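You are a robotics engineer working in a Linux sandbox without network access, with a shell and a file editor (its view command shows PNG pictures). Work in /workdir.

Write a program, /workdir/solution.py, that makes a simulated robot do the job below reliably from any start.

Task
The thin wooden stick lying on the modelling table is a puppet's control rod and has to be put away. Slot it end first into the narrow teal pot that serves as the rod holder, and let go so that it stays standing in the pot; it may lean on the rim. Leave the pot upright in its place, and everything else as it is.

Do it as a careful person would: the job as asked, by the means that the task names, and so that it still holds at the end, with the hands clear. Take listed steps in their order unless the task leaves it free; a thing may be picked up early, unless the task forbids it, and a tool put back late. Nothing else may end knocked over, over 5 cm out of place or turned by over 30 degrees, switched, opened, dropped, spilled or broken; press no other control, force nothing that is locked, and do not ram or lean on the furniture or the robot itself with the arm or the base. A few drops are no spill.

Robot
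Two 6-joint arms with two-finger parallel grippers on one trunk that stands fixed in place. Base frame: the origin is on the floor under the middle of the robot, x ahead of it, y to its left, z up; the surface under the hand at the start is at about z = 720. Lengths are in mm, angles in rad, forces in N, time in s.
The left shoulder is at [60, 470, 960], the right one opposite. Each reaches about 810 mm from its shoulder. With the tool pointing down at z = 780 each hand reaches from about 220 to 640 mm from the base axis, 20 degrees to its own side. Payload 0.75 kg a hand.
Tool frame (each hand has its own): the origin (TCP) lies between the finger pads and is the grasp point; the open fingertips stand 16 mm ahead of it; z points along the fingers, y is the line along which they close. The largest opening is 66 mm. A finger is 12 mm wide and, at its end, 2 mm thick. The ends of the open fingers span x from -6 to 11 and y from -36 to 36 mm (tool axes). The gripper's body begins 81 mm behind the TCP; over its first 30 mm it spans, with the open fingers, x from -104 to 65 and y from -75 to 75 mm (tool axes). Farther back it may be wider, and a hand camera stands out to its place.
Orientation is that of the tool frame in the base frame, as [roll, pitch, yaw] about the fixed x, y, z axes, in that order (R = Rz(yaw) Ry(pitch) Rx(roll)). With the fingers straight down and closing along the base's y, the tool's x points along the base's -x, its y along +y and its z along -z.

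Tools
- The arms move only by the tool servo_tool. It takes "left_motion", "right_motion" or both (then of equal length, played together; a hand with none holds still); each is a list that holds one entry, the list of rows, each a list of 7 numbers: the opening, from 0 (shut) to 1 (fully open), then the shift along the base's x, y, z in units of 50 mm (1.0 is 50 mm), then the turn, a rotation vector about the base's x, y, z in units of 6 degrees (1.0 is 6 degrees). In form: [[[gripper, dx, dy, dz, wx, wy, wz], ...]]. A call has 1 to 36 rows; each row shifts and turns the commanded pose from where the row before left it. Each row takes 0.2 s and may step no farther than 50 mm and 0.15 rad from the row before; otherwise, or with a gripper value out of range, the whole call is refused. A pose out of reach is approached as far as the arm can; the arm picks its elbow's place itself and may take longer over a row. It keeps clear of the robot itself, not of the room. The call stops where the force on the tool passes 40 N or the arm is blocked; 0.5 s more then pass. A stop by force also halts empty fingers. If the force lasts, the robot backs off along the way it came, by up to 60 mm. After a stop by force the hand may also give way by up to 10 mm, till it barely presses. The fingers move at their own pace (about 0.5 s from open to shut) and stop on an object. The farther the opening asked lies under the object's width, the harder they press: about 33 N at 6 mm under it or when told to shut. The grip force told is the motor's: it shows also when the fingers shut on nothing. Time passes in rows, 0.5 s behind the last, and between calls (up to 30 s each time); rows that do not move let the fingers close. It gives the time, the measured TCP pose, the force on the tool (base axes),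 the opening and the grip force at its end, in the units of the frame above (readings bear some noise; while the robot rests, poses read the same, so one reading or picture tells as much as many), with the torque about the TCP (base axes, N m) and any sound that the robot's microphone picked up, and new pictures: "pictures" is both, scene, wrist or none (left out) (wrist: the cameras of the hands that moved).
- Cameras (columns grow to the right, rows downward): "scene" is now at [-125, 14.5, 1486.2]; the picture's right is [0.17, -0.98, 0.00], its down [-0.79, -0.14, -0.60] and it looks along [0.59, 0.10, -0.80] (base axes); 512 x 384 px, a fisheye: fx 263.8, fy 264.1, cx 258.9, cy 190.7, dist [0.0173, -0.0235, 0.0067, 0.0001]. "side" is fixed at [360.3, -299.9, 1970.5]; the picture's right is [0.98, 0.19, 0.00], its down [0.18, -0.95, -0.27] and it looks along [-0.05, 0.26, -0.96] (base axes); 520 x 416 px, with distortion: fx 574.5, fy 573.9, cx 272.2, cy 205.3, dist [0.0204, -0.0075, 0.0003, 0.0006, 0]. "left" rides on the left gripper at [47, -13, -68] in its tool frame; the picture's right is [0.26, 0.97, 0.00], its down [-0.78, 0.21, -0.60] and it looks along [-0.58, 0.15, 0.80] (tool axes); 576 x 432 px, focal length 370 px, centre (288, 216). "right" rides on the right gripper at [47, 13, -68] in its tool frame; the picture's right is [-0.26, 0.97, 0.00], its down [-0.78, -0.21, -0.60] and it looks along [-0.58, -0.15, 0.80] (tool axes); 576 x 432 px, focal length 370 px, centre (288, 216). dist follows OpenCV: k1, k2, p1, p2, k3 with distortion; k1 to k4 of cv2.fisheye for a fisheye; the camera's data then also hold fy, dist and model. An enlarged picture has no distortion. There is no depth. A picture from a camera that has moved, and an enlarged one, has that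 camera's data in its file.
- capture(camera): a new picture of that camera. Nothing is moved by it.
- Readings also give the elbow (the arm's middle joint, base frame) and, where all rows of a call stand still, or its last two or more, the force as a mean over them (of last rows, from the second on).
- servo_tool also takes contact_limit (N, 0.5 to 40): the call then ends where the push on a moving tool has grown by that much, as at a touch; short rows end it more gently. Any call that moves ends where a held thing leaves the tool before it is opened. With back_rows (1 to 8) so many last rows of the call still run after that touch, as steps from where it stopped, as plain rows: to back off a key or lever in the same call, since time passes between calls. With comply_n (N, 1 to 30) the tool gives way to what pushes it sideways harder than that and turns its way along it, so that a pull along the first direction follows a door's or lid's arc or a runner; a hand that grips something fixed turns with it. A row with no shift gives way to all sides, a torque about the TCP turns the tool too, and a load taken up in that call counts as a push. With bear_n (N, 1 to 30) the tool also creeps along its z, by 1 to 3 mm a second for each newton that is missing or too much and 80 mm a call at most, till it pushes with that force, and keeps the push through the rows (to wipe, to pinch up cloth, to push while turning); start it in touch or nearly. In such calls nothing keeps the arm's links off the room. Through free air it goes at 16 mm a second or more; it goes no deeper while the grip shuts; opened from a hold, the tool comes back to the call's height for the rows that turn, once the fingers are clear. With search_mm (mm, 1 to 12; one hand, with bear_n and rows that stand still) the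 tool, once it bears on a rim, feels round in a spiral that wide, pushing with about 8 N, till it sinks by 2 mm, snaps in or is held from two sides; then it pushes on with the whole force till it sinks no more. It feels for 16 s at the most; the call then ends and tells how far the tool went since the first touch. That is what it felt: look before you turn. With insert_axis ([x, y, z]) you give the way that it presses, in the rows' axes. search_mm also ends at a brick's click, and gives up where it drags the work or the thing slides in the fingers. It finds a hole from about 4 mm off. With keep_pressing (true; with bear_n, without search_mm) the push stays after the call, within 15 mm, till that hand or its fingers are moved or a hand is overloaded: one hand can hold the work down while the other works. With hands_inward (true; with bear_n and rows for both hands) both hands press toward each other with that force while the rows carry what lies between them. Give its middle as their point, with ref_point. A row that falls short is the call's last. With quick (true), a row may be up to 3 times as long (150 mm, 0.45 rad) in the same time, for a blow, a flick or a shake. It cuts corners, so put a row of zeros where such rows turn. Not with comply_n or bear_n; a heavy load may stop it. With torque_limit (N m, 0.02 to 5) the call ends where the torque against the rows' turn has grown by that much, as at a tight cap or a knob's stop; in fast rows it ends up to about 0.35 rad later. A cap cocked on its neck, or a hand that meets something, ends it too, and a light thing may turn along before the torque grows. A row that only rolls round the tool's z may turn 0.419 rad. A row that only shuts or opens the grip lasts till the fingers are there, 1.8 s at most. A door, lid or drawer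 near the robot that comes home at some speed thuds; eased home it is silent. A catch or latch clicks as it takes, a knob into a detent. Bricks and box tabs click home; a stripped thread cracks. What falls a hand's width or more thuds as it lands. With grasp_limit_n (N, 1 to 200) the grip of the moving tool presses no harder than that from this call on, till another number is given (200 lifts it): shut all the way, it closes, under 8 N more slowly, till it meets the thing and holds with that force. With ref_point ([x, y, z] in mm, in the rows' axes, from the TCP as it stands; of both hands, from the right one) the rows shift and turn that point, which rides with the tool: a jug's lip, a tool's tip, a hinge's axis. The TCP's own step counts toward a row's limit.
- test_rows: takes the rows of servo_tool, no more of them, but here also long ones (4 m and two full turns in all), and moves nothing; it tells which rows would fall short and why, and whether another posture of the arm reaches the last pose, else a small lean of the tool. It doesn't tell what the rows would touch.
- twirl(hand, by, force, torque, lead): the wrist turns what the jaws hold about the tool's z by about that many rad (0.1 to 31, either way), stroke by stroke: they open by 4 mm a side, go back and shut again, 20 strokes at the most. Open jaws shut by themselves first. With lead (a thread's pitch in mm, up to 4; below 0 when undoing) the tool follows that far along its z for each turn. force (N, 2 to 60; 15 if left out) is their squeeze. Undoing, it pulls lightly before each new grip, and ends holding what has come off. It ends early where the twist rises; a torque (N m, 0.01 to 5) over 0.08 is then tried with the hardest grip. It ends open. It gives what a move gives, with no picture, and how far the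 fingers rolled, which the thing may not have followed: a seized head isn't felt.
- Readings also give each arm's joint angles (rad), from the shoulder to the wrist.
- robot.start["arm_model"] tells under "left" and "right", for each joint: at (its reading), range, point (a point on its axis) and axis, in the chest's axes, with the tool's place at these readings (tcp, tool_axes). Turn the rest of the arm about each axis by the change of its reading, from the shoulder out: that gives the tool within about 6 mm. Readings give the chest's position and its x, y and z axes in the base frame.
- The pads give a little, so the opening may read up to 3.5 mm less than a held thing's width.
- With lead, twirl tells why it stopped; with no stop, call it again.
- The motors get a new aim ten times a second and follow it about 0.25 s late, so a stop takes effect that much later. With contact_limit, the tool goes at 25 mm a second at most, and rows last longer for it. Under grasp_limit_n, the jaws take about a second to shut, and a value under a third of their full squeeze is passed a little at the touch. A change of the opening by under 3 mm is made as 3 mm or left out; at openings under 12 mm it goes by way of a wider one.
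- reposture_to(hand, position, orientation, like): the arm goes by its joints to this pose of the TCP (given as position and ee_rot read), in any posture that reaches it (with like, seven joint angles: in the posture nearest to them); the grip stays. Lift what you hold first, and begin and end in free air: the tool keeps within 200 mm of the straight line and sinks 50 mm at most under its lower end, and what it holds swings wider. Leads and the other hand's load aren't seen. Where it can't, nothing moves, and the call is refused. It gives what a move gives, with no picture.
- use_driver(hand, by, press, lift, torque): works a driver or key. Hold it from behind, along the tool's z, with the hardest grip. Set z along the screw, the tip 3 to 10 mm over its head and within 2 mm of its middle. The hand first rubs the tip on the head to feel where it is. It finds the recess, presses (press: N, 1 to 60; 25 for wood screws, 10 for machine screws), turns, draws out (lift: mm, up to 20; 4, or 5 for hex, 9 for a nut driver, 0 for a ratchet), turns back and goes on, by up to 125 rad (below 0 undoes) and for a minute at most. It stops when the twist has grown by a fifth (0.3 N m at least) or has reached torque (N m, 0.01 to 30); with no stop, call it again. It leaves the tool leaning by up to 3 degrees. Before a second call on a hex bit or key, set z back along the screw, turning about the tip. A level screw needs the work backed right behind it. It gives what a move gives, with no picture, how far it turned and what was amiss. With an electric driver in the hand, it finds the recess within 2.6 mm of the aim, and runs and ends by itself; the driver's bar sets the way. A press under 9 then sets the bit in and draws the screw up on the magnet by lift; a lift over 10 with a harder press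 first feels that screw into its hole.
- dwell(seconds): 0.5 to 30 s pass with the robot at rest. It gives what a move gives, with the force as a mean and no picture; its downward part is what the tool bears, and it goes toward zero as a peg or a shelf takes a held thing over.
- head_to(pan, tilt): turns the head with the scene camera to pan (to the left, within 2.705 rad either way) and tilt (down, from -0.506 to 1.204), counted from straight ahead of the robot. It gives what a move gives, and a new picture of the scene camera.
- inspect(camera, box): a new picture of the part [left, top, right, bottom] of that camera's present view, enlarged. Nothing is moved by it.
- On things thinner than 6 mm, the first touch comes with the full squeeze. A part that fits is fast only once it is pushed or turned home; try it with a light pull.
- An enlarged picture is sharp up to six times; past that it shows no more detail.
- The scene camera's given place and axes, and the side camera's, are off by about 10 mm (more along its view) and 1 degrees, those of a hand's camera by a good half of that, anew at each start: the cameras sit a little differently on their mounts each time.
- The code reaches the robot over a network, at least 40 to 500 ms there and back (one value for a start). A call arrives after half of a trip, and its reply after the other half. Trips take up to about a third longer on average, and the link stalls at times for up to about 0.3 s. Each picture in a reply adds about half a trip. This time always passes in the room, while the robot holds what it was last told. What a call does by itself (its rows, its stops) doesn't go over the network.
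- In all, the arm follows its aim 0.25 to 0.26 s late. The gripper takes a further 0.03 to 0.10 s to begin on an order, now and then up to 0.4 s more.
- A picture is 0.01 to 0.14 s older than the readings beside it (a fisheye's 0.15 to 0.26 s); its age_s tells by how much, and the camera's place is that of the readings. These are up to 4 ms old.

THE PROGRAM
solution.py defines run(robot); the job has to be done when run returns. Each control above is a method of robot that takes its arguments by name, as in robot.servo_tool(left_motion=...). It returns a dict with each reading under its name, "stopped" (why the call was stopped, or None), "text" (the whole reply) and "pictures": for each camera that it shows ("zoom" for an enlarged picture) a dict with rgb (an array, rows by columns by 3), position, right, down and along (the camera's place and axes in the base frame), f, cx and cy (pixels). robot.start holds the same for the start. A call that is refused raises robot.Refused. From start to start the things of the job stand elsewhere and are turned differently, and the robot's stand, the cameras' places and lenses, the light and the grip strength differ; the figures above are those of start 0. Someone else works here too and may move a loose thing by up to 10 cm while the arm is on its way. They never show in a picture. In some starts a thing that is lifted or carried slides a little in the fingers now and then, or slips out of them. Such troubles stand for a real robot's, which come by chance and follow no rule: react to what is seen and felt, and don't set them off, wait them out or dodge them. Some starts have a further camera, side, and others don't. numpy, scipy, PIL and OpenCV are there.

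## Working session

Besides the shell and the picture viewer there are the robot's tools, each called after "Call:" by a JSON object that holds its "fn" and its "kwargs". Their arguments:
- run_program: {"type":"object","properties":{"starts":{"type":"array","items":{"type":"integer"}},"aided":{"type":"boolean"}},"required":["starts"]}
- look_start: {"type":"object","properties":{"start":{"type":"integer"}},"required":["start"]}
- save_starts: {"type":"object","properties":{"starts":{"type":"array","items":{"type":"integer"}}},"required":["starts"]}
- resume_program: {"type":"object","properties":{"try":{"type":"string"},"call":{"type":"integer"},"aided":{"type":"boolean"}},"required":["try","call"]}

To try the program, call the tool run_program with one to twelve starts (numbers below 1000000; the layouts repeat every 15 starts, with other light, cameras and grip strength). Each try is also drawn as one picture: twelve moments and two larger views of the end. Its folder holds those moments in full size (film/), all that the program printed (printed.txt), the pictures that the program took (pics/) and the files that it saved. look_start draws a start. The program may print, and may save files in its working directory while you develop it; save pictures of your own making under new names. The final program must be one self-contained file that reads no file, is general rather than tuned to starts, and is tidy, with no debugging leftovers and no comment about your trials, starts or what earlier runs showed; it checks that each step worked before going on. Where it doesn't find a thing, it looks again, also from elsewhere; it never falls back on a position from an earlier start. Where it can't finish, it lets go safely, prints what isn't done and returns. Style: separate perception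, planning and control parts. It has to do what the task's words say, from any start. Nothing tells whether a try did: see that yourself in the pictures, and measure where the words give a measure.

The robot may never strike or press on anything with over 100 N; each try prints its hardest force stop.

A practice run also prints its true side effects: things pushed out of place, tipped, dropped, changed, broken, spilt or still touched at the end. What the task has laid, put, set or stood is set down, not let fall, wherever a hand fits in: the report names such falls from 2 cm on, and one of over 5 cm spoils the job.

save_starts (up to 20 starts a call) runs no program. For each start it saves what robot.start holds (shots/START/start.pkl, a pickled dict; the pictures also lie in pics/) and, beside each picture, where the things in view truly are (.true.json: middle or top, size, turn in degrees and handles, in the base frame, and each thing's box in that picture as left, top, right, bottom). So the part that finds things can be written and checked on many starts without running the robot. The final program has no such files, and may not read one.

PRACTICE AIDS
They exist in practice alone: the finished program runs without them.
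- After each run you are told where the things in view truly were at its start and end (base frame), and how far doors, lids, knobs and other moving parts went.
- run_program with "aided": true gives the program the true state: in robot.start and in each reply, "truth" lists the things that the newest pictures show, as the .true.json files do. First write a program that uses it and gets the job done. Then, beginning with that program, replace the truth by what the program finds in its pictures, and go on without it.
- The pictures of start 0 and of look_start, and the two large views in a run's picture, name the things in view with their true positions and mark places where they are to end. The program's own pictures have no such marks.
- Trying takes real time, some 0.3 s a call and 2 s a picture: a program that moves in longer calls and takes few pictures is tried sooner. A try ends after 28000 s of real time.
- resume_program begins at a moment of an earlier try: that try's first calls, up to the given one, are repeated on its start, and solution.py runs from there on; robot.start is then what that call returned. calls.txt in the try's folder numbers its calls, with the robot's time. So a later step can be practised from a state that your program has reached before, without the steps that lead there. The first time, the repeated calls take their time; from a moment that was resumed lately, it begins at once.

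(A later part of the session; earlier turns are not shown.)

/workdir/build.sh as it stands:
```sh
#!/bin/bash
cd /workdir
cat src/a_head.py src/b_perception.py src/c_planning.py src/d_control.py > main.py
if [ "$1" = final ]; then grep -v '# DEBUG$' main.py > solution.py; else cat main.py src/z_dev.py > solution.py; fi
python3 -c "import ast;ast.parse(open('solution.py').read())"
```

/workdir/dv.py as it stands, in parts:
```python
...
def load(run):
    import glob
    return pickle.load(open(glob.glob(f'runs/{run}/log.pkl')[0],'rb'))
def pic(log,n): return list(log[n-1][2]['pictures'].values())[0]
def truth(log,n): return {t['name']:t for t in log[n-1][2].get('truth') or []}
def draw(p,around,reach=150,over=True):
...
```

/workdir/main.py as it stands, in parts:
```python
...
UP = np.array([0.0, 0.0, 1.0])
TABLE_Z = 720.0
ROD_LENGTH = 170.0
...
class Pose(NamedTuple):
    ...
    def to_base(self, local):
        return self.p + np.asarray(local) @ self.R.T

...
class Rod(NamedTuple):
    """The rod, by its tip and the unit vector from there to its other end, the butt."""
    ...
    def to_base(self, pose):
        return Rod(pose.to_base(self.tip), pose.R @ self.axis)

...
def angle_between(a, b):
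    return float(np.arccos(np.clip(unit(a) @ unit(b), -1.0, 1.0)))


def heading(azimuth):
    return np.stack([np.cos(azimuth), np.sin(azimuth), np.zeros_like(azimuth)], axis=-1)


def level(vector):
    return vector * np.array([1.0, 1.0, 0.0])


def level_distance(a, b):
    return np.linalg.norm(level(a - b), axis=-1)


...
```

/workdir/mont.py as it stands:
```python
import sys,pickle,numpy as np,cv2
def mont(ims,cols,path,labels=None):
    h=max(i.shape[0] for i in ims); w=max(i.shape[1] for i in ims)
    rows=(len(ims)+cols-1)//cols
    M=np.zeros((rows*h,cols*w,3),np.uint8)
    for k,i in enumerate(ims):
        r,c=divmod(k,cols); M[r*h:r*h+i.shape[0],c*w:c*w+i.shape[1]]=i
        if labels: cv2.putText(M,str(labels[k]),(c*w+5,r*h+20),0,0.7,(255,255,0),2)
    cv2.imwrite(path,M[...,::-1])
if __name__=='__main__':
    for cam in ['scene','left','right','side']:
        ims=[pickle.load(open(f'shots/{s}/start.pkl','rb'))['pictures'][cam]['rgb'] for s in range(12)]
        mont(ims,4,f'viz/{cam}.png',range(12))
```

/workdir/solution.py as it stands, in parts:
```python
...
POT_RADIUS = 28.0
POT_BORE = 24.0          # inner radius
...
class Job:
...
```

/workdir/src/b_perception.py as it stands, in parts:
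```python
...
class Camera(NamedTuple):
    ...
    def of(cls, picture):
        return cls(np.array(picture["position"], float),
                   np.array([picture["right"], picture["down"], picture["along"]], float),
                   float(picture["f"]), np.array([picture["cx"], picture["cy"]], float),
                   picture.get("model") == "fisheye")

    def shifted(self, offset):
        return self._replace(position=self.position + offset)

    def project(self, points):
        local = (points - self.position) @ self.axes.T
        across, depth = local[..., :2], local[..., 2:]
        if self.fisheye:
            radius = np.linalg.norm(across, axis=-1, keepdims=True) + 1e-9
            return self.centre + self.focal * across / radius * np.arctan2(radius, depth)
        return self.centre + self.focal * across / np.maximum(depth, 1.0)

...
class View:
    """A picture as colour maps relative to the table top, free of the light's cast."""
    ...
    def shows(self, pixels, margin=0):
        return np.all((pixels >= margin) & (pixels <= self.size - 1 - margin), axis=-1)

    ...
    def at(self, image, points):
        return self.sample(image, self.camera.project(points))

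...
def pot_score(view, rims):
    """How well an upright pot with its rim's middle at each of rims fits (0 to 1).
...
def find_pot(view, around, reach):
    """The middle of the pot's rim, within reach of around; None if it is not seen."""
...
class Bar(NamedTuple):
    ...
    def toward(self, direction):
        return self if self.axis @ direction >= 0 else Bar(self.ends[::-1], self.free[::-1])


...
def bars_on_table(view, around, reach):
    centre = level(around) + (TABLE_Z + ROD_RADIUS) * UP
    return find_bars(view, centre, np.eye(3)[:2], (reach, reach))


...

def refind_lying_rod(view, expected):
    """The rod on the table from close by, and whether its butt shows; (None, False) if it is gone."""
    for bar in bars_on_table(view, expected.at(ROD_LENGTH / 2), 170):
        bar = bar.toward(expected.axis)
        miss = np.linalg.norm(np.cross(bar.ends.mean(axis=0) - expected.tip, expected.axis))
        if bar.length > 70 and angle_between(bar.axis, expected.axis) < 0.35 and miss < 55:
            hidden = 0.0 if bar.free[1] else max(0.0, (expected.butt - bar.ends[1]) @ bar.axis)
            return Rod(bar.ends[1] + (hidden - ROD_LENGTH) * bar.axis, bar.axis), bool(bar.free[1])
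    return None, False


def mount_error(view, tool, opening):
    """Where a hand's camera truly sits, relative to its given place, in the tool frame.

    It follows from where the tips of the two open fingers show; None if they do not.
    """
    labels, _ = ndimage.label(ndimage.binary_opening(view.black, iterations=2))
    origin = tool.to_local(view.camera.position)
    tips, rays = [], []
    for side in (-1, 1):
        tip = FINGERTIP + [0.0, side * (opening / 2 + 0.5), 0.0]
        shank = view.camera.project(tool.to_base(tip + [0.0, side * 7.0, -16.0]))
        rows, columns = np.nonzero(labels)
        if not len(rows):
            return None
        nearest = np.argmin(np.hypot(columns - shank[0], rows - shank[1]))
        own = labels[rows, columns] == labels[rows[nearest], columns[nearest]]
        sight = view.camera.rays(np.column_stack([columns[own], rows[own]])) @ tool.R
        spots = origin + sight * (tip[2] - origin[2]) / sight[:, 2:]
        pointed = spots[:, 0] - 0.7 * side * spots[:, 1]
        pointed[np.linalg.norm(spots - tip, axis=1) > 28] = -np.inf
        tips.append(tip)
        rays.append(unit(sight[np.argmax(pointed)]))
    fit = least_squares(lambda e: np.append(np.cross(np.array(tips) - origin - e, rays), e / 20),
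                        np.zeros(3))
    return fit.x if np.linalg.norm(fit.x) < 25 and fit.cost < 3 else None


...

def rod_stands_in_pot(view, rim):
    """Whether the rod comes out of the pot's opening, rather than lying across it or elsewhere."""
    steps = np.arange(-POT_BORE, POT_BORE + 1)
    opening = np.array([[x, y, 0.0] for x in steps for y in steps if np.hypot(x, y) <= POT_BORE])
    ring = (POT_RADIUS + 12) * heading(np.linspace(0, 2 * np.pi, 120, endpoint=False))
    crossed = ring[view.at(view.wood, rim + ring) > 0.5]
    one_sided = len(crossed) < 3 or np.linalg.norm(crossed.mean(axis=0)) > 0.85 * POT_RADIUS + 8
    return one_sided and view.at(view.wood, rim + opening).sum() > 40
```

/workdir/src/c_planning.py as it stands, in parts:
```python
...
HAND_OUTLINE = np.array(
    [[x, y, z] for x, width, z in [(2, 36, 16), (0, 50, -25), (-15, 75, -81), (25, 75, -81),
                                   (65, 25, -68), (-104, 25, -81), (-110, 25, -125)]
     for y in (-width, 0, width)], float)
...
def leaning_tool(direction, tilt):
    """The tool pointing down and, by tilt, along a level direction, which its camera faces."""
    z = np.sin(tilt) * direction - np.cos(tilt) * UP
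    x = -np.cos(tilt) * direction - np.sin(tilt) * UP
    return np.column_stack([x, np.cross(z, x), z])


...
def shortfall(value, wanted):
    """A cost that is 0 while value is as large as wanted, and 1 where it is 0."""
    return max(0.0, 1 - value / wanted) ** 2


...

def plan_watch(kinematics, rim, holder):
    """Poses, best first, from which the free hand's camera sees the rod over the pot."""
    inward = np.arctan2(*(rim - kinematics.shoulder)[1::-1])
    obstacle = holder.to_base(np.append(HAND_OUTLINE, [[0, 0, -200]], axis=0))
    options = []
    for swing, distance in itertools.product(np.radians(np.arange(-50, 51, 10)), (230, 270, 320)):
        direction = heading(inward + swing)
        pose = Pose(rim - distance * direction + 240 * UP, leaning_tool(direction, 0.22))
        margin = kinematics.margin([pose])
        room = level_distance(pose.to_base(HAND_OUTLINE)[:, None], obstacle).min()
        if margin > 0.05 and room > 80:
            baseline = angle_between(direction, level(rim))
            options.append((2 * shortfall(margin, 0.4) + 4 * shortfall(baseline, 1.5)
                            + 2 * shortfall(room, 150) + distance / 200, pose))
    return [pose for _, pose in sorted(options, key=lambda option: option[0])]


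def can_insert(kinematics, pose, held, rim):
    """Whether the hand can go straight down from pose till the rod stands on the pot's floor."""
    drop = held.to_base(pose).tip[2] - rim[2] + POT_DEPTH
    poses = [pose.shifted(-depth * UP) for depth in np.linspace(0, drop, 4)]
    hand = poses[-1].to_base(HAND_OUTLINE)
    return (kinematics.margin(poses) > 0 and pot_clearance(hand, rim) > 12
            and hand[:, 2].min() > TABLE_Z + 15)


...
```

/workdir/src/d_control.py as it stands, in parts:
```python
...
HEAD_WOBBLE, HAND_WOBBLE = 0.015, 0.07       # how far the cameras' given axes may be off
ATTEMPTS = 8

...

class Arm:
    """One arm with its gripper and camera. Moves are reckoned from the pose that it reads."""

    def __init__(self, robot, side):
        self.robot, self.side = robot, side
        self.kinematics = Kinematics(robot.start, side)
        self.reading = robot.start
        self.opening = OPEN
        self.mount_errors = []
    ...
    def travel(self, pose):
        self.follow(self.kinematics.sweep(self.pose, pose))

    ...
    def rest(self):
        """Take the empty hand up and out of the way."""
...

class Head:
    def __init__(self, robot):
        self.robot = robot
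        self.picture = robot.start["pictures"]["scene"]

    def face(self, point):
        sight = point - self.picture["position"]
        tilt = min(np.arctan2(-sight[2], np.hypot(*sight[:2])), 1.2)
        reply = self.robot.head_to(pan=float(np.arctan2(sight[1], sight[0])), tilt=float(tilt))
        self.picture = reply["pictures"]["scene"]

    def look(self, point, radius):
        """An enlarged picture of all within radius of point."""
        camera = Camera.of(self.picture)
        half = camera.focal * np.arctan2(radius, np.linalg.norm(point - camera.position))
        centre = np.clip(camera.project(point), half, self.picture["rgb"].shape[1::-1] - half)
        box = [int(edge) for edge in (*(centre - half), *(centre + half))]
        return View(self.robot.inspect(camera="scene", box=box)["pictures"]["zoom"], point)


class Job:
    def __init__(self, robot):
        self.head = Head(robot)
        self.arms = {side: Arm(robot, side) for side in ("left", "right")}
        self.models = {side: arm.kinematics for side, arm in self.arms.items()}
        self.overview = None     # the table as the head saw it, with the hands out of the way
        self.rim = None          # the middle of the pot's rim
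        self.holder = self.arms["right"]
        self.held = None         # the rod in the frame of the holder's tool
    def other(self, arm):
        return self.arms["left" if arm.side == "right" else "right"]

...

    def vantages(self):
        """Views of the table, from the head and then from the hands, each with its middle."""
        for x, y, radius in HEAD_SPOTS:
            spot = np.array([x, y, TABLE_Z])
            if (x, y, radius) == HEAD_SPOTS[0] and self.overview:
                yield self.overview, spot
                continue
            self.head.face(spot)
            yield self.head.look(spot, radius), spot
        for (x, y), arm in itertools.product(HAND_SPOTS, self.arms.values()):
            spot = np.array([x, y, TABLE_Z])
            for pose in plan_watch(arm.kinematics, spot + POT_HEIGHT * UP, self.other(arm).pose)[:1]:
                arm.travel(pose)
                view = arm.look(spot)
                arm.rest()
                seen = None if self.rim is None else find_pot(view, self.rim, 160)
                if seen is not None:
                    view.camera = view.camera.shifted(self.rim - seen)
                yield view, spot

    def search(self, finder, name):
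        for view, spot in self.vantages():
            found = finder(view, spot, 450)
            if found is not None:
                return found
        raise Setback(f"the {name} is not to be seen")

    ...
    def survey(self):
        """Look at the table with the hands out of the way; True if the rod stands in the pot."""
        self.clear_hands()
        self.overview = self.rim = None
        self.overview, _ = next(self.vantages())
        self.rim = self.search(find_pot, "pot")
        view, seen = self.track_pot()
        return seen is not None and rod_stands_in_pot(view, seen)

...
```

```bash
cd /workdir && grep -h -B1 -A5 'held thing left' runs/007_start32/trace.txt | tail -7 | cut -c1-150; grep -h -c 'REPLAN\|RETRY\|ONE VIEW' runs/007*/trace.txt | tr '\n' ' '; grep -h 'gripped' runs/007*/trace.txt | tr '\n' ';'; for s in 27 33 34; do grep -B7 'not where' runs/007_start$s/trace.txt | cut -c1-130; done; python3 dv.py 007_start32 400,-100 8 11
```

```text
gripped [-0.28 -0.84  0.46] 6.4
   #128 r n6 d[ 0.  0. 80.] -> [525.8, -248.1, 786.3] F[5.5, 1.5, 1.0] w0.0 stopped in row 6 (right hand): the held thing left the tool; the commanded
Setback: the rod has slipped out of the fingers.
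   #129 r n5 d[  0.   0. 174.] -> [525.2, -247.7, 944.7] F[-3.3, -0.6, -7.6] w0.0 
   #130 r n36 d[-184.  -84.   76.] -> [348.7, -329.0, 1040.2] F[13.1, 6.7, 5.6] w65.9 
   #131 r n2 d[-11.  -7.  -1.] -> [337.4, -336.1, 1040.4] F[13.0, 5.6, 5.9] w65.9 
   #132 head_to  | stick [504.0, -214.0, 724.0] yaw -148.0 tilt 90 z [718.0, 729.0] pot [547.0, -102.0]
0 0 0 0 0 0 0 0 0 0 gripped [-2.58  0.28  1.16] 6.6;gripped [-1.45 -0.52  1.26] 6.2;gripped [-1.52  0.16  1.86] 6.3;gripped [0.09 0.77 1.06] 6.3;gripped [-0.3   2.01 -0.64] 6.5;gripped [-1.36 -1.15  0.46] 6.5;gripped [-0.54  1.33 -2.04] 6.7;gripped [ 0.95  0.51 -0.64] 6.3;gripped [ 2.58 -0.23 -3.24] 6.2;gripped [-0.27  2.46  0.56] 6.2;gripped [ 1.55 -1.3  -1.24] 6.3;gripped [-2.81 -0.   -1.84] 6.3;gripped [-0.77  0.75 -0.34] 6.4;gripped [-0.5   1.52 -0.14] 6.4;gripped [-1.73 -0.44 -0.54] 6.4;gripped [-0.28 -0.84  0.46] 6.4;gripped [-0.85 -3.08  0.46] 6.4;gripped [ 2.06  0.15 -2.44] 6.3;gripped [-0.44  1.66 -4.84] 6.3;gripped [ 0.57 -2.58 -1.14] 6.6;gripped [-1.25 -2.05  0.66] 6.4;gripped [ 1.04  1.01 -1.24] 6.5;gripped [-3.05  3.55 -4.28] 6.3;pick 1.6 left [ 453. -122.  724.] [-0.83  0.56 -0.  ] 17.0
   #46 l n14 d[ -53. -341. -129.] -> [275.9, 2.2, 894.2] F[-6.5, 14.9, 0.7] w65.9 
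   #47 l n6 d[   2.   -7. -102.] -> [278.1, -7.2, 797.1] F[0.9, -3.8, 5.2] w65.9 
   #48 capture left | stick [379.0, -73.0, 724.0] yaw 56.0 tilt 90 z [718.0, 729.0] pot [490.0, 90.0]
inspect True [307.69 -14.02 724.  ] [-0.86  0.51  0.  ] 13.849697415044389
   #49 l n5 d[ 68. -30. -31.] -> [344.2, -35.6, 760.6] F[-9.6, 19.8, 3.5] w33.1 
   #50 capture left | stick [444.0, 0.0, 724.0] yaw 55.0 tilt 90 z [718.0, 729.0] pot [490.0, 90.0]
Setback: the rod is not where it was.
   #6 r n31 d[  12.   72. -125.] -> [340.6, -268.1, 900.4] F[2.4, 0.2, 5.9] w66.0 
   #7 r n7 d[   1.    2. -108.] -> [342.8, -266.3, 793.4] F[2.5, 0.1, 5.9] w66.0 
   #8 capture right | stick [360.0, -155.0, 724.0] yaw 0.0 tilt 90 z [720.0, 728.0] pot [552.0, -101.0]
inspect True [ 352.57 -242.86  724.  ] [ 0.11 -0.99  0.  ] 20.063903387759954
   #9 r n5 d[  5.  68. -28.] -> [343.3, -200.8, 762.3] F[-7.2, -7.2, 5.4] w33.0 
   #10 r n1 d[4. 3. 3.] -> [346.2, -197.6, 763.2] F[-7.2, -5.0, 3.4] w33.0 
   #11 capture right | stick [428.0, -192.0, 724.0] yaw 0.0 tilt 90 z [718.0, 729.0] pot [552.0, -101.0]
Setback: the rod is not where it was.
   #54 l n33 d[ 134. -151. -150.] -> [462.3, 186.8, 896.0] F[-17.1, 7.4, 0.8] w65.8 
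   #55 l n6 d[   9.   -6. -103.] -> [477.7, 180.2, 797.6] F[5.5, -0.8, 5.8] w65.8 
   #56 capture left | stick [448.0, 46.0, 724.0] yaw -6.0 tilt 90 z [718.0, 729.0] pot [548.0, 99.0]
inspect True [457.65 131.9  724.  ] [0.12 0.99 0.  ] 11.102195910676242
   #57 l n6 d[-25. -91. -32.] -> [447.8, 93.4, 760.6] F[-14.5, 11.7, 6.4] w32.8 
   #58 l n1 d[ 5. -4.  5.] -> [454.0, 89.0, 765.0] F[-16.4, 13.1, 5.8] w32.8 
   #59 capture left | stick [486.0, 116.0, 724.0] yaw -6.0 tilt 90 z [718.0, 729.0] pot [548.0, 99.0]
Setback: the rod is not where it was.
8 None None [ 362.5 -302.1  843.5] (432, 576, 3)
11 None None [ 346.4 -208.6  816.3] (432, 576, 3)
```

View /workdir/viz/a.png

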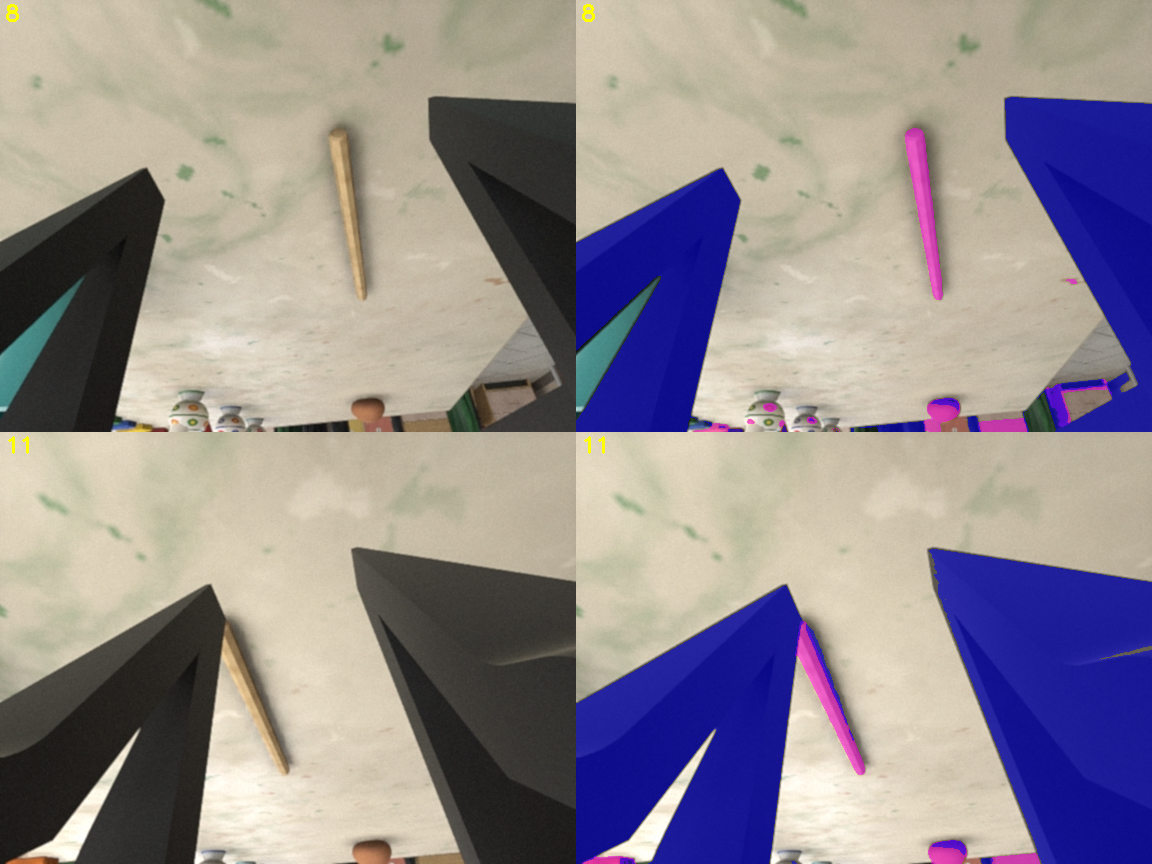

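```bash
cd /workdir && python3 - <<'EOF'
def sub(path, old, new):
    s=open(path).read()
    assert s.count(old)==1,(path,old[:60],s.count(old))
    open(path,'w').write(s.replace(old,new))
def between(path, a, b, new):
    s=open(path).read()
    i=s.index(a); j=s.index(b,i) if b else len(s)
    open(path,'w').write(s[:i]+new+s[j:])
B='src/b_perception.py';D='src/d_control.py'
between(B,'def refind_lying_rod','def mount_error','''def refind_lying_rod(view, expected):
    """The rod on the table from close by (None if it is gone), and whether its butt shows."""
    for bar in bars_on_table(view, expected.at(ROD_LENGTH / 2), 170):
        bar = bar.toward(expected.axis)
        miss = np.linalg.norm(np.cross(bar.ends.mean(axis=0) - expected.tip, expected.axis))
        if bar.length > 70 and angle_between(bar.axis, expected.axis) < 0.35 and miss < 55:
            hidden = 0 if bar.free[1] else np.clip((expected.butt - bar.ends[1]) @ bar.axis, 0, 15)
            return Rod(bar.ends[1] + (hidden - ROD_LENGTH) * bar.axis, bar.axis), bool(bar.free[1])
    return None, False


''')
between(D,'ATTEMPTS = 8','class Arm','''ATTEMPTS = 15

TABLE_MIDDLE = np.array([480.0, 0.0, TABLE_Z])
# Where to look next for a thing that the overview does not show: x, y and, for the head, radius.
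HEAD_SPOTS = [(400, -150, 240), (400, 150, 240), (620, -150, 240), (620, 150, 240),
              (480, -480, 320), (480, 480, 320), (220, 0, 320)]
HAND_SPOTS = [(560, 0), (400, 0)]


''')
between(D,'class Head:','class Job:','''class Head:
    def __init__(self, robot):
        self.robot = robot
        self.picture = robot.start["pictures"]["scene"]

    def look(self, point, radius):
        """An enlarged picture of all within radius of point, turning toward it if need be."""
        sight = point - self.picture["position"]
        if angle_between(sight, np.array(self.picture["along"])) > 0.15:
            pan = np.arctan2(sight[1], sight[0])
            tilt = min(np.arctan2(-sight[2], np.hypot(*sight[:2])), 1.2)
            self.picture = self.robot.head_to(pan=float(pan), tilt=float(tilt))["pictures"]["scene"]
        camera = Camera.of(self.picture)
        half = camera.focal * np.arctan2(radius, np.linalg.norm(sight))
        centre = np.clip(camera.project(point), half, self.picture["rgb"].shape[1::-1] - half)
        box = [int(edge) for edge in (*(centre - half), *(centre + half))]
        return View(self.robot.inspect(camera="scene", box=box)["pictures"]["zoom"], point)


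''')
between(D,'    def vantages(self):','    def search(','''    def vantages(self):
        """Views of the table, from the head and then from the hands, each with its middle."""
        yield self.overview, TABLE_MIDDLE
        for x, y, radius in HEAD_SPOTS:
            spot = np.array([x, y, TABLE_Z])
            yield self.head.look(spot, radius), spot
        for (x, y), arm in itertools.product(HAND_SPOTS, self.arms.values()):
            spot = np.array([x, y, TABLE_Z])
            for pose in plan_watch(arm.kinematics, spot, self.other(arm).pose)[:1]:
                arm.travel(pose)
                view = arm.look(spot)
                arm.rest()
                # The hand's aim is rough; where the pot's place is known, it puts the view right.
                seen = None if self.rim is None else find_pot(view, self.rim, 160)
                if seen is not None:
                    view.camera = view.camera.shifted(self.rim - seen)
                yield view, spot

''')
sub(D,'''        self.overview = self.rim = None
        self.overview, _ = next(self.vantages())
''','''        self.overview, self.rim = self.head.look(TABLE_MIDDLE, 380), None
''')
C='src/c_planning.py'
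between(C,'def plan_watch','def can_insert','''def plan_watch(kinematics, spot, other):
    """Poses, best first, from which a free hand sees what stands at spot, clear of the other one."""
    inward = np.arctan2(*(spot - kinematics.shoulder)[1::-1])
    obstacle = other.to_base(np.append(HAND_OUTLINE, [[0, 0, -200]], axis=0))
    options = []
    for swing, distance in itertools.product(np.radians(np.arange(-50, 51, 10)), (230, 270, 320)):
        direction = heading(inward + swing)
        pose = Pose(level(spot) - distance * direction + (TABLE_Z + 320) * UP,
                    leaning_tool(direction, 0.22))
        margin = kinematics.margin([pose])
        room = level_distance(pose.to_base(HAND_OUTLINE)[:, None], obstacle).min()
        if margin > 0.05 and room > 80:
            # A view across that of the head adds the most to it.
            baseline = angle_between(direction, level(spot))
            options.append((2 * shortfall(margin, 0.4) + 4 * shortfall(baseline, 1.5)
                            + 2 * shortfall(room, 150) + distance / 200, pose))
    return [pose for _, pose in sorted(options, key=lambda option: option[0])]


''')
EOF
./build.sh
cat > k12.py <<'EOF'
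# margins of the perception over all logs
from dv import *
import glob,sys
rows=[]
for d in sorted(glob.glob(sys.argv[1])):
    start,log=load(d[5:])
    zo=[i+1 for i,(n,kw,r) in enumerate(log) if n=='inspect']
    v=View(pic(log,zo[0]),TABLE_MIDDLE)
    rim=find_pot(v,TABLE_MIDDLE,450);s0=np.ravel(pot_score(v,rim[None]))
    bars=[(round(b.length),b.free.all()) for b in bars_on_table(v,TABLE_MIDDLE,450)]
    v=View(pic(log,zo[-1]),rim);r=find_pot(v,rim,160);s1=np.ravel(pot_score(v,r[None]))
    steps=np.arange(-24,25.);op=np.array([[x,y,0.] for x in steps for y in steps if np.hypot(x,y)<=24])
    w=v.at(v.wood,r+op).sum()
    cap=[i+1 for i,(n,kw,r) in enumerate(log) if n=='capture'][-1]
    v=View(pic(log,cap),rim);r=find_pot(v,rim,160);s2=np.ravel(pot_score(v,r[None]))
    print(d[5:],s0,s1,s2,round(w),[b[0] for b in bars if b[0]>100])
EOF
python3 k12.py 'runs/00[67]*'
```

```text
006_start15 [1.   0.73] [0.75 0.72] [0.9  0.67] 165 [169]
006_start16 [1.   0.74] [0.88 0.69] [0.88 0.6 ] 187 [167]
006_start17 [1.   0.85] [0.78 0.82] [0.89 0.52] 161 [167]
006_start18 [1.   0.76] [0.9  0.75] [0.93 0.49] 238 [173]
006_start19 [0.97 0.83] [0.75 0.84] [0.87 0.56] 175 [169]
006_start20 [1.   0.82] [0.84 0.79] [0.82 0.65] 158 [168]
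006_start21 [1.   0.74] [0.91 0.74] [0.86 0.64] 128 [163]
006_start22 [1.   0.77] [0.86 0.79] [0.82 0.59] 363 [170]
006_start23 [0.99 0.79] [0.87 0.76] [0.84 0.56] 160 [173]
006_start24 [0.99 0.84] [0.91 0.86] [0.86 0.47] 86 [175]
006_start25 [1.   0.73] [0.75 0.72] [0.9  0.52] 335 [175]
006_start8 [1.   0.78] [0.89 0.76] [0.85 0.62] 183 [169]
007_start26 [1.   0.73] [0.9  0.73] [0.86 0.55] 198 [174]
007_start27 [1.  0.7] [0.87 0.69] [0.9  0.68] 230 [166]
007_start28 [0.97 0.82] [0.88 0.85] [0.84 0.73] 84 [171]
007_start29 [0.99 0.7 ] [0.9  0.65] [0.6 0.4] 147 [172]
007_start30 [1.   0.73] [0.96 0.71] [0.88 0.64] 211 [167]
007_start31 [1.   0.83] [0.81 0.75] [0.84 0.58] 159 [172]
007_start32 [1.   0.73] [0.92 0.69] [0.9  0.49] 249 [175]
007_start33 [1.   0.74] [0.9  0.71] [0.91 0.6 ] 132 [164]
007_start34 [0.99 0.77] [0.89 0.76] [0.86 0.61] 189 [169]
007_start35 [1.   0.75] [0.87 0.73] [0.88 0.66] 368 [172]
```

```bash
cd /workdir && cat > k13.py <<'EOF'
from dv import *
import glob
ims=[];names=[]
for d in ('006_start24','007_start28','006_start21','007_start33'):
    start,log=load(d)
    zo=[i+1 for i,(n,kw,r) in enumerate(log) if n=='inspect']
    rim=np.array(truth(log,zo[-1])['stirrer pot']['centre'])+40*UP
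    im,v,r=draw(pic(log,zo[-1]),rim,160)
    c=v.camera.project(r).astype(int)
    for I in (pic(log,zo[-1])['rgb'],im):
        ims.append(cv2.resize(I[c[1]-100:c[1]+50,c[0]-75:c[0]+75],None,fx=1.6,fy=1.6));names.append(d[4:])
mont(ims,4,'viz/a.png',names)
EOF
python3 k13.py
```

```text
(no output)
```

View /workdir/viz/a.png

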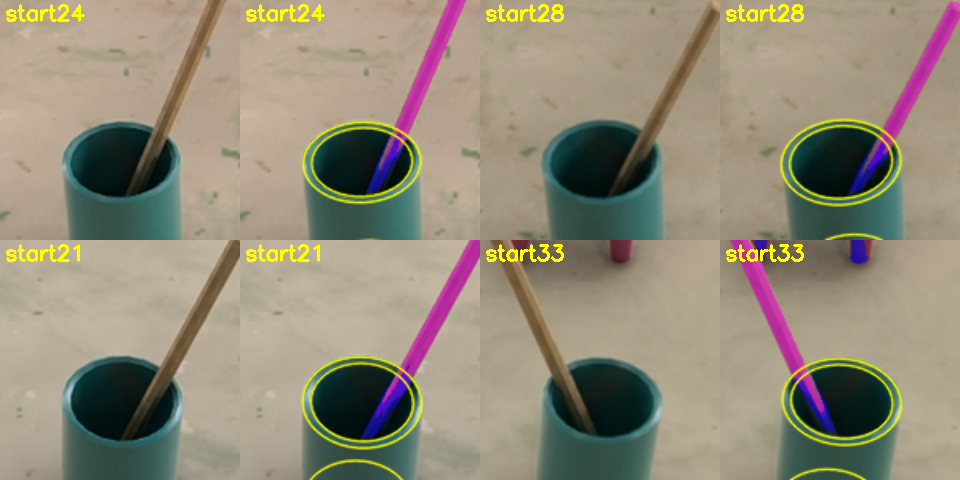

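```bash
cd /workdir && python3 - <<'EOF'
def between(path, a, b, new):
    s=open(path).read()
    i=s.index(a); j=s.index(b,i) if b else len(s)
    open(path,'w').write(s[:i]+new+s[j:])
between('src/b_perception.py','def rod_stands_in_pot',None,'''def rod_stands_in_pot(view, rim):
    """Whether the rod comes out of the pot's opening, rather than lying across it or elsewhere."""
    grid = np.array(list(itertools.product(np.arange(-POT_RADIUS, POT_RADIUS), repeat=2)))
    opening = grid[np.linalg.norm(grid, axis=1) < POT_BORE + 2] @ np.eye(3)[:2]
    around = heading(np.linspace(0, 2 * np.pi, 120, endpoint=False))
    exits = around[view.at(view.wood, rim + (POT_RADIUS + 12) * around) > 0.5]
    one_sided = len(exits) < 3 or np.linalg.norm(exits.mean(axis=0)) > 0.8
    return one_sided and view.at(view.wood, rim + opening).sum() > 35
''')
EOF
cat > src/z_force.py <<'EOF'


# ---- practice only: force the fallback paths ----
_c = {'ins': 0, 'find': 0, 'watch': 0}
_insert, _find, _ws = Job.insert, find_lying_rod, Job.watcher_sighting
def _ins(self):
    ok = _insert(self); _c['ins'] += 1
    return ok and _c['ins'] > 3
def find_lying_rod(view, around, reach):
    _c['find'] += 1
    r = _find(view, around, reach)
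    print("find", _c['find'], None if r is None else r.at(85.).round())
    return None if _c['find'] <= 8 else r
def _w(self):
    _c['watch'] += 1
    return None if _c['watch'] in (2, 3) else _ws(self)
Job.insert, Job.watcher_sighting = _ins, _w
EOF
./build.sh && cat src/z_force.py >> solution.py
```

```text
(no output)
```

Call:
{"fn": "run_program", "kwargs": {"starts": [36,37,39,44], "aided": true}}

```text
start 36: the program ran to its end; ended at 396 s after 236 calls; force stops 0; side effects: none; picture: runs/008_start36/film.png
truly, at the start (base frame, mm): stirring stick middle [360.0, -55.0, 724.0], turned 0.0 degrees; stirrer pot middle [457.0, -35.0, 760.0], turned 10.0 degrees; chintz square middle [382.0, -322.0, 721.0], its own corners [[282.0, -199.0, 721.0], [257.0, -415.0, 721.0], [476.0, -441.0, 722.0], [500.0, -224.0, 721.0]], 100% lying open; clay bird whistle middle [623.0, 308.0, 757.0], turned -76.0 degrees
truly, at the end (base frame, mm): stirring stick middle [466.0, -18.0, 801.0], turned 133.0 degrees; stirrer pot middle [457.0, -35.0, 760.0], turned 10.0 degrees; chintz square middle [382.0, -322.0, 721.0], its own corners [[282.0, -199.0, 721.0], [257.0, -415.0, 721.0], [476.0, -441.0, 722.0], [500.0, -224.0, 721.0]], 100% lying open; soft clay lump middle [378.0, 502.0, 737.0]; clay bird whistle middle [623.0, 308.0, 757.0], turned -76.0 degrees; clay bird whistle middle [615.0, 454.0, 757.0], turned -79.0 degrees; felt square middle [402.0, -602.0, 720.0], its own corners [[263.0, -495.0, 721.0], [292.0, -731.0, 721.0], [532.0, -705.0, 721.0], [503.0, -468.0, 721.0]], 100% lying open; glue bottle middle [680.0, -300.0, 780.0], turned -90.0 degrees
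RETRY insertion
RETRY insertion
RETRY insertion
Setback: the rod did not get into the pot.
Done: the rod stands in the pot.

start 37: the program ran to its end; ended at 447 s after 254 calls; force stops 0; side effects: none; picture: runs/008_start37/film.png
truly, at the start (base frame, mm): stirring stick middle [360.0, -155.0, 724.0], turned 0.0 degrees; stirrer pot middle [571.0, -136.0, 760.0], turned -158.0 degrees; chintz square middle [382.0, -422.0, 721.0], its own corners [[282.0, -299.0, 721.0], [257.0, -515.0, 721.0], [476.0, -541.0, 722.0], [500.0, -324.0, 721.0]], 100% lying open; clay bird whistle middle [623.0, 208.0, 757.0], turned -76.0 degrees
truly, at the end (base frame, mm): stirring stick middle [552.0, -146.0, 806.0], turned 117.0 degrees; stirrer pot middle [571.0, -136.0, 760.0], turned -158.0 degrees; soft clay lump middle [378.0, 402.0, 737.0]; chintz square middle [382.0, -422.0, 721.0], its own corners [[282.0, -299.0, 721.0], [257.0, -515.0, 721.0], [476.0, -541.0, 722.0], [500.0, -324.0, 721.0]], 100% lying open; clay bird whistle middle [615.0, 354.0, 757.0], turned -79.0 degrees; clay bird whistle middle [623.0, 208.0, 757.0], turned -76.0 degrees; clay bird whistle middle [617.0, 508.0, 757.0], turned -81.0 degrees; glue bottle middle [680.0, -400.0, 780.0], turned -90.0 degrees
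RETRY insertion
RETRY insertion
RETRY insertion
Setback: the rod did not get into the pot.
Done: the rod stands in the pot.

start 39: the program ran to its end; ended at 350 s after 268 calls; force stops 0; side effects: none; picture: runs/008_start39/film.png
truly, at the start (base frame, mm): stirring stick middle [410.0, -155.0, 724.0], turned 0.0 degrees; stirrer pot middle [612.0, 52.0, 760.0], turned -140.0 degrees
truly, at the end (base frame, mm): stirring stick middle [631.0, 47.0, 801.0], turned 11.0 degrees; stirrer pot middle [612.0, 52.0, 760.0], turned -140.0 degrees; chintz square middle [432.0, -422.0, 721.0], its own corners [[332.0, -299.0, 721.0], [307.0, -515.0, 721.0], [526.0, -541.0, 722.0], [550.0, -324.0, 721.0]], 100% lying open; soft clay lump middle [428.0, 402.0, 737.0]; clay bird whistle middle [665.0, 354.0, 757.0], turned -79.0 degrees
RETRY insertion
RETRY insertion
RETRY insertion
Setback: the rod did not get into the pot.
Done: the rod stands in the pot.

start 44: the program ran to its end; ended at 402 s after 268 calls; force stops 0; side effects: none; picture: runs/008_start44/film.png
truly, at the start (base frame, mm): stirring stick middle [360.0, -55.0, 724.0], turned 0.0 degrees; stirrer pot middle [554.0, 175.0, 760.0], turned 94.0 degrees; chintz square middle [382.0, -322.0, 721.0], its own corners [[282.0, -199.0, 721.0], [257.0, -415.0, 721.0], [476.0, -441.0, 722.0], [500.0, -224.0, 721.0]], 100% lying open; clay bird whistle middle [623.0, 308.0, 757.0], turned -76.0 degrees
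truly, at the end (base frame, mm): stirring stick middle [567.0, 159.0, 801.0], turned -100.0 degrees; stirrer pot middle [554.0, 175.0, 760.0], turned 94.0 degrees; chintz square middle [382.0, -322.0, 721.0], its own corners [[282.0, -199.0, 721.0], [257.0, -415.0, 721.0], [476.0, -441.0, 722.0], [500.0, -224.0, 721.0]], 100% lying open; soft clay lump middle [378.0, 502.0, 737.0]; clay bird whistle middle [623.0, 308.0, 757.0], turned -76.0 degrees; clay bird whistle middle [615.0, 454.0, 757.0], turned -79.0 degrees; felt square middle [402.0, -602.0, 720.0], its own corners [[263.0, -495.0, 721.0], [292.0, -732.0, 721.0], [532.0, -705.0, 721.0], [503.0, -468.0, 721.0]], 100% lying open; glue bottle middle [680.0, -300.0, 780.0], turned -90.0 degrees
Setback: the rod is not where it was.
Setback: the rod has slipped out of the fingers.
RETRY insertion
RETRY insertion
RETRY insertion
Setback: the rod did not get into the pot.
Done: the rod stands in the pot.
```

```bash
cd /workdir && for s in 36 37 39 44; do echo "== $s"; grep -E '^(find (1|9|1[0-9]) |pick|touched|gripped|Setback)' runs/008_start$s/trace.txt | cut -c1-90 | tr '\n' ';'; echo; done; grep -A32 'did not get into' runs/008_start37/trace.txt | cut -c1-130 | grep -v 'd\[ 0.  0. -3.\]'; grep -h -B1 'Setback: the rod has slipped' runs/008*/trace.txt | cut -c1-140
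```

```text
== 36
find 1 [350. -41. 724.];find 9 None;find 10 None;find 11 [344. -32. 724.];pick 0.8 right [344.  53. 724.] [-0. -1. -0.] 17.0;gripped [-0.27  1.67 -1.14] 6.5;touched True [ -0.2    2.91 -73.66];touched True [  0.46   1.97 -71.99];touched True [  0.29   3.51 -70.39];Setback: the rod did not get into the pot.;find 12 [337. -19. 724.];pick 0.6 right [340.  66. 724.] [-0.03 -1.   -0.  ] 17.0;gripped [ 0.87 -0.38 -1.44] 6.1;touched True [ -3.19   1.98 -73.16];
== 37
find 1 [ 370. -157.  724.];find 9 None;find 10 None;find 11 [ 365. -181.  724.];pick 0.8 right [361. -96. 724.] [ 0.05 -1.   -0.  ] 17.0;gripped [-2.64 -0.45  0.96] 6.2;touched True [ -0.96   2.06 -74.69];touched True [  2.17   1.01 -74.43];touched True [  0.8    2.73 -75.07];Setback: the rod did not get into the pot.;find 12 [370. -40. 724.];pick 0.7 right [360.  45. 724.] [ 0.11 -0.99 -0.  ] 17.0;gripped [-4.48 -0.17  0.06] 6.2;touched True [ -3.71   2.55 -76.39];
== 39
find 1 [ 412. -153.  724.];find 9 None;find 10 None;find 11 [ 415. -170.  724.];pick 5.2 right [412. -85. 724.] [ 0.03 -1.    0.  ] 17.0;gripped [0.07 2.51 3.96] 6.5;touched True [ -1.44   1.01 -74.79];touched True [ -0.55   1.55 -75.32];touched True [  0.18   5.24 -75.69];Setback: the rod did not get into the pot.;find 12 [368. -11. 724.];pick 1.7 left [376. -96. 724.] [-0.09  1.    0.  ] 17.0;gripped [ 0.76 -2.86  1.56] 6.5;touched True [ -0.64  -0.84 -77.95];
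== 44
find 1 [348. -63. 724.];find 9 None;find 10 None;find 11 [352. -57. 724.];pick 0.9 left [ 353. -142.  724.] [-0.01  1.   -0.  ] 17.0;Setback: the rod is not where it was.;find 12 [393. -19. 724.];pick 0.8 left [ 390. -104.  724.] [0.03 1.   0.  ] 17.0;gripped [ 0.99 -1.04 -1.84] 6.3;Setback: the rod has slipped out of the fingers.;find 13 [386.  -5. 724.];pick 0.7 left [382. -90. 724.] [0.04 1.   0.  ] 17.0;gripped [-0.36 -1.61 -1.74] 6.3;touched True [ -0.66  -1.54 -69.32];touched True [ -1.15  -0.13 -67.69];touched True [  3.52  -3.4  -67.24];Setback: the rod did not get into the pot.;find 14 [327. -54. 724.];pick 0.7 left [ 323. -139.  724.] [0.05 1.   0.  ] 17.0;gripped [ 0.3  -1.39 -2.14] 6.3;touched True [ -0.38  -0.98 -68.08];
Setback: the rod did not get into the pot.
   #158 r n36 d[-104.   62.  -74.] -> [455.6, -91.1, 914.3] F[-8.6, -5.6, 2.4] w6.2 
   #159 r n36 d[-78.  11. -59.] -> [377.9, -79.6, 856.6] F[-0.4, -2.4, 2.7] w6.2 
   #160 r n10 d[-10.  -0. -58.] -> [369.6, -79.9, 802.1] F[2.1, 1.9, 5.2] w6.2 
   #183 r n1 d[0. 0. 8.] -> [367.0, -80.4, 738.6] F[0.1, -0.6, 2.0] w6.2 
   #184 r n3 d[0. 0. 0.] -> [367.4, -81.0, 738.3] F[1.5, -0.3, 1.4] w33.1 
   #185 r n7 d[  0.   0. 222.] -> [366.4, -79.3, 942.0] F[-0.7, 0.4, -7.8] w33.1 
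   #186 r n24 d[ -36. -259.   78.] -> [335.1, -333.7, 1036.9] F[10.9, 6.9, 2.1] w66.0 
   #187 head_to  | stick [361.0, -36.0, 724.0] yaw 7.0 tilt 90 z [718.0, 729.0] pot [571.0, -136.0]
   #188 inspect scene | stick [361.0, -36.0, 724.0] yaw 7.0 tilt 90 z [718.0, 729.0] pot [571.0, -136.0]
   #189 head_to  | stick [361.0, -36.0, 724.0] yaw 7.0 tilt 90 z [718.0, 729.0] pot [571.0, -136.0]
   #55 l n6 d[ 0.  0. 80.] -> [398.4, 37.7, 795.0] F[2.7, -2.4, 0.1] w0.0 stopped in row 6 (left hand): the held thing left the tool; the co
Setback: the rod has slipped out of the fingers.
```

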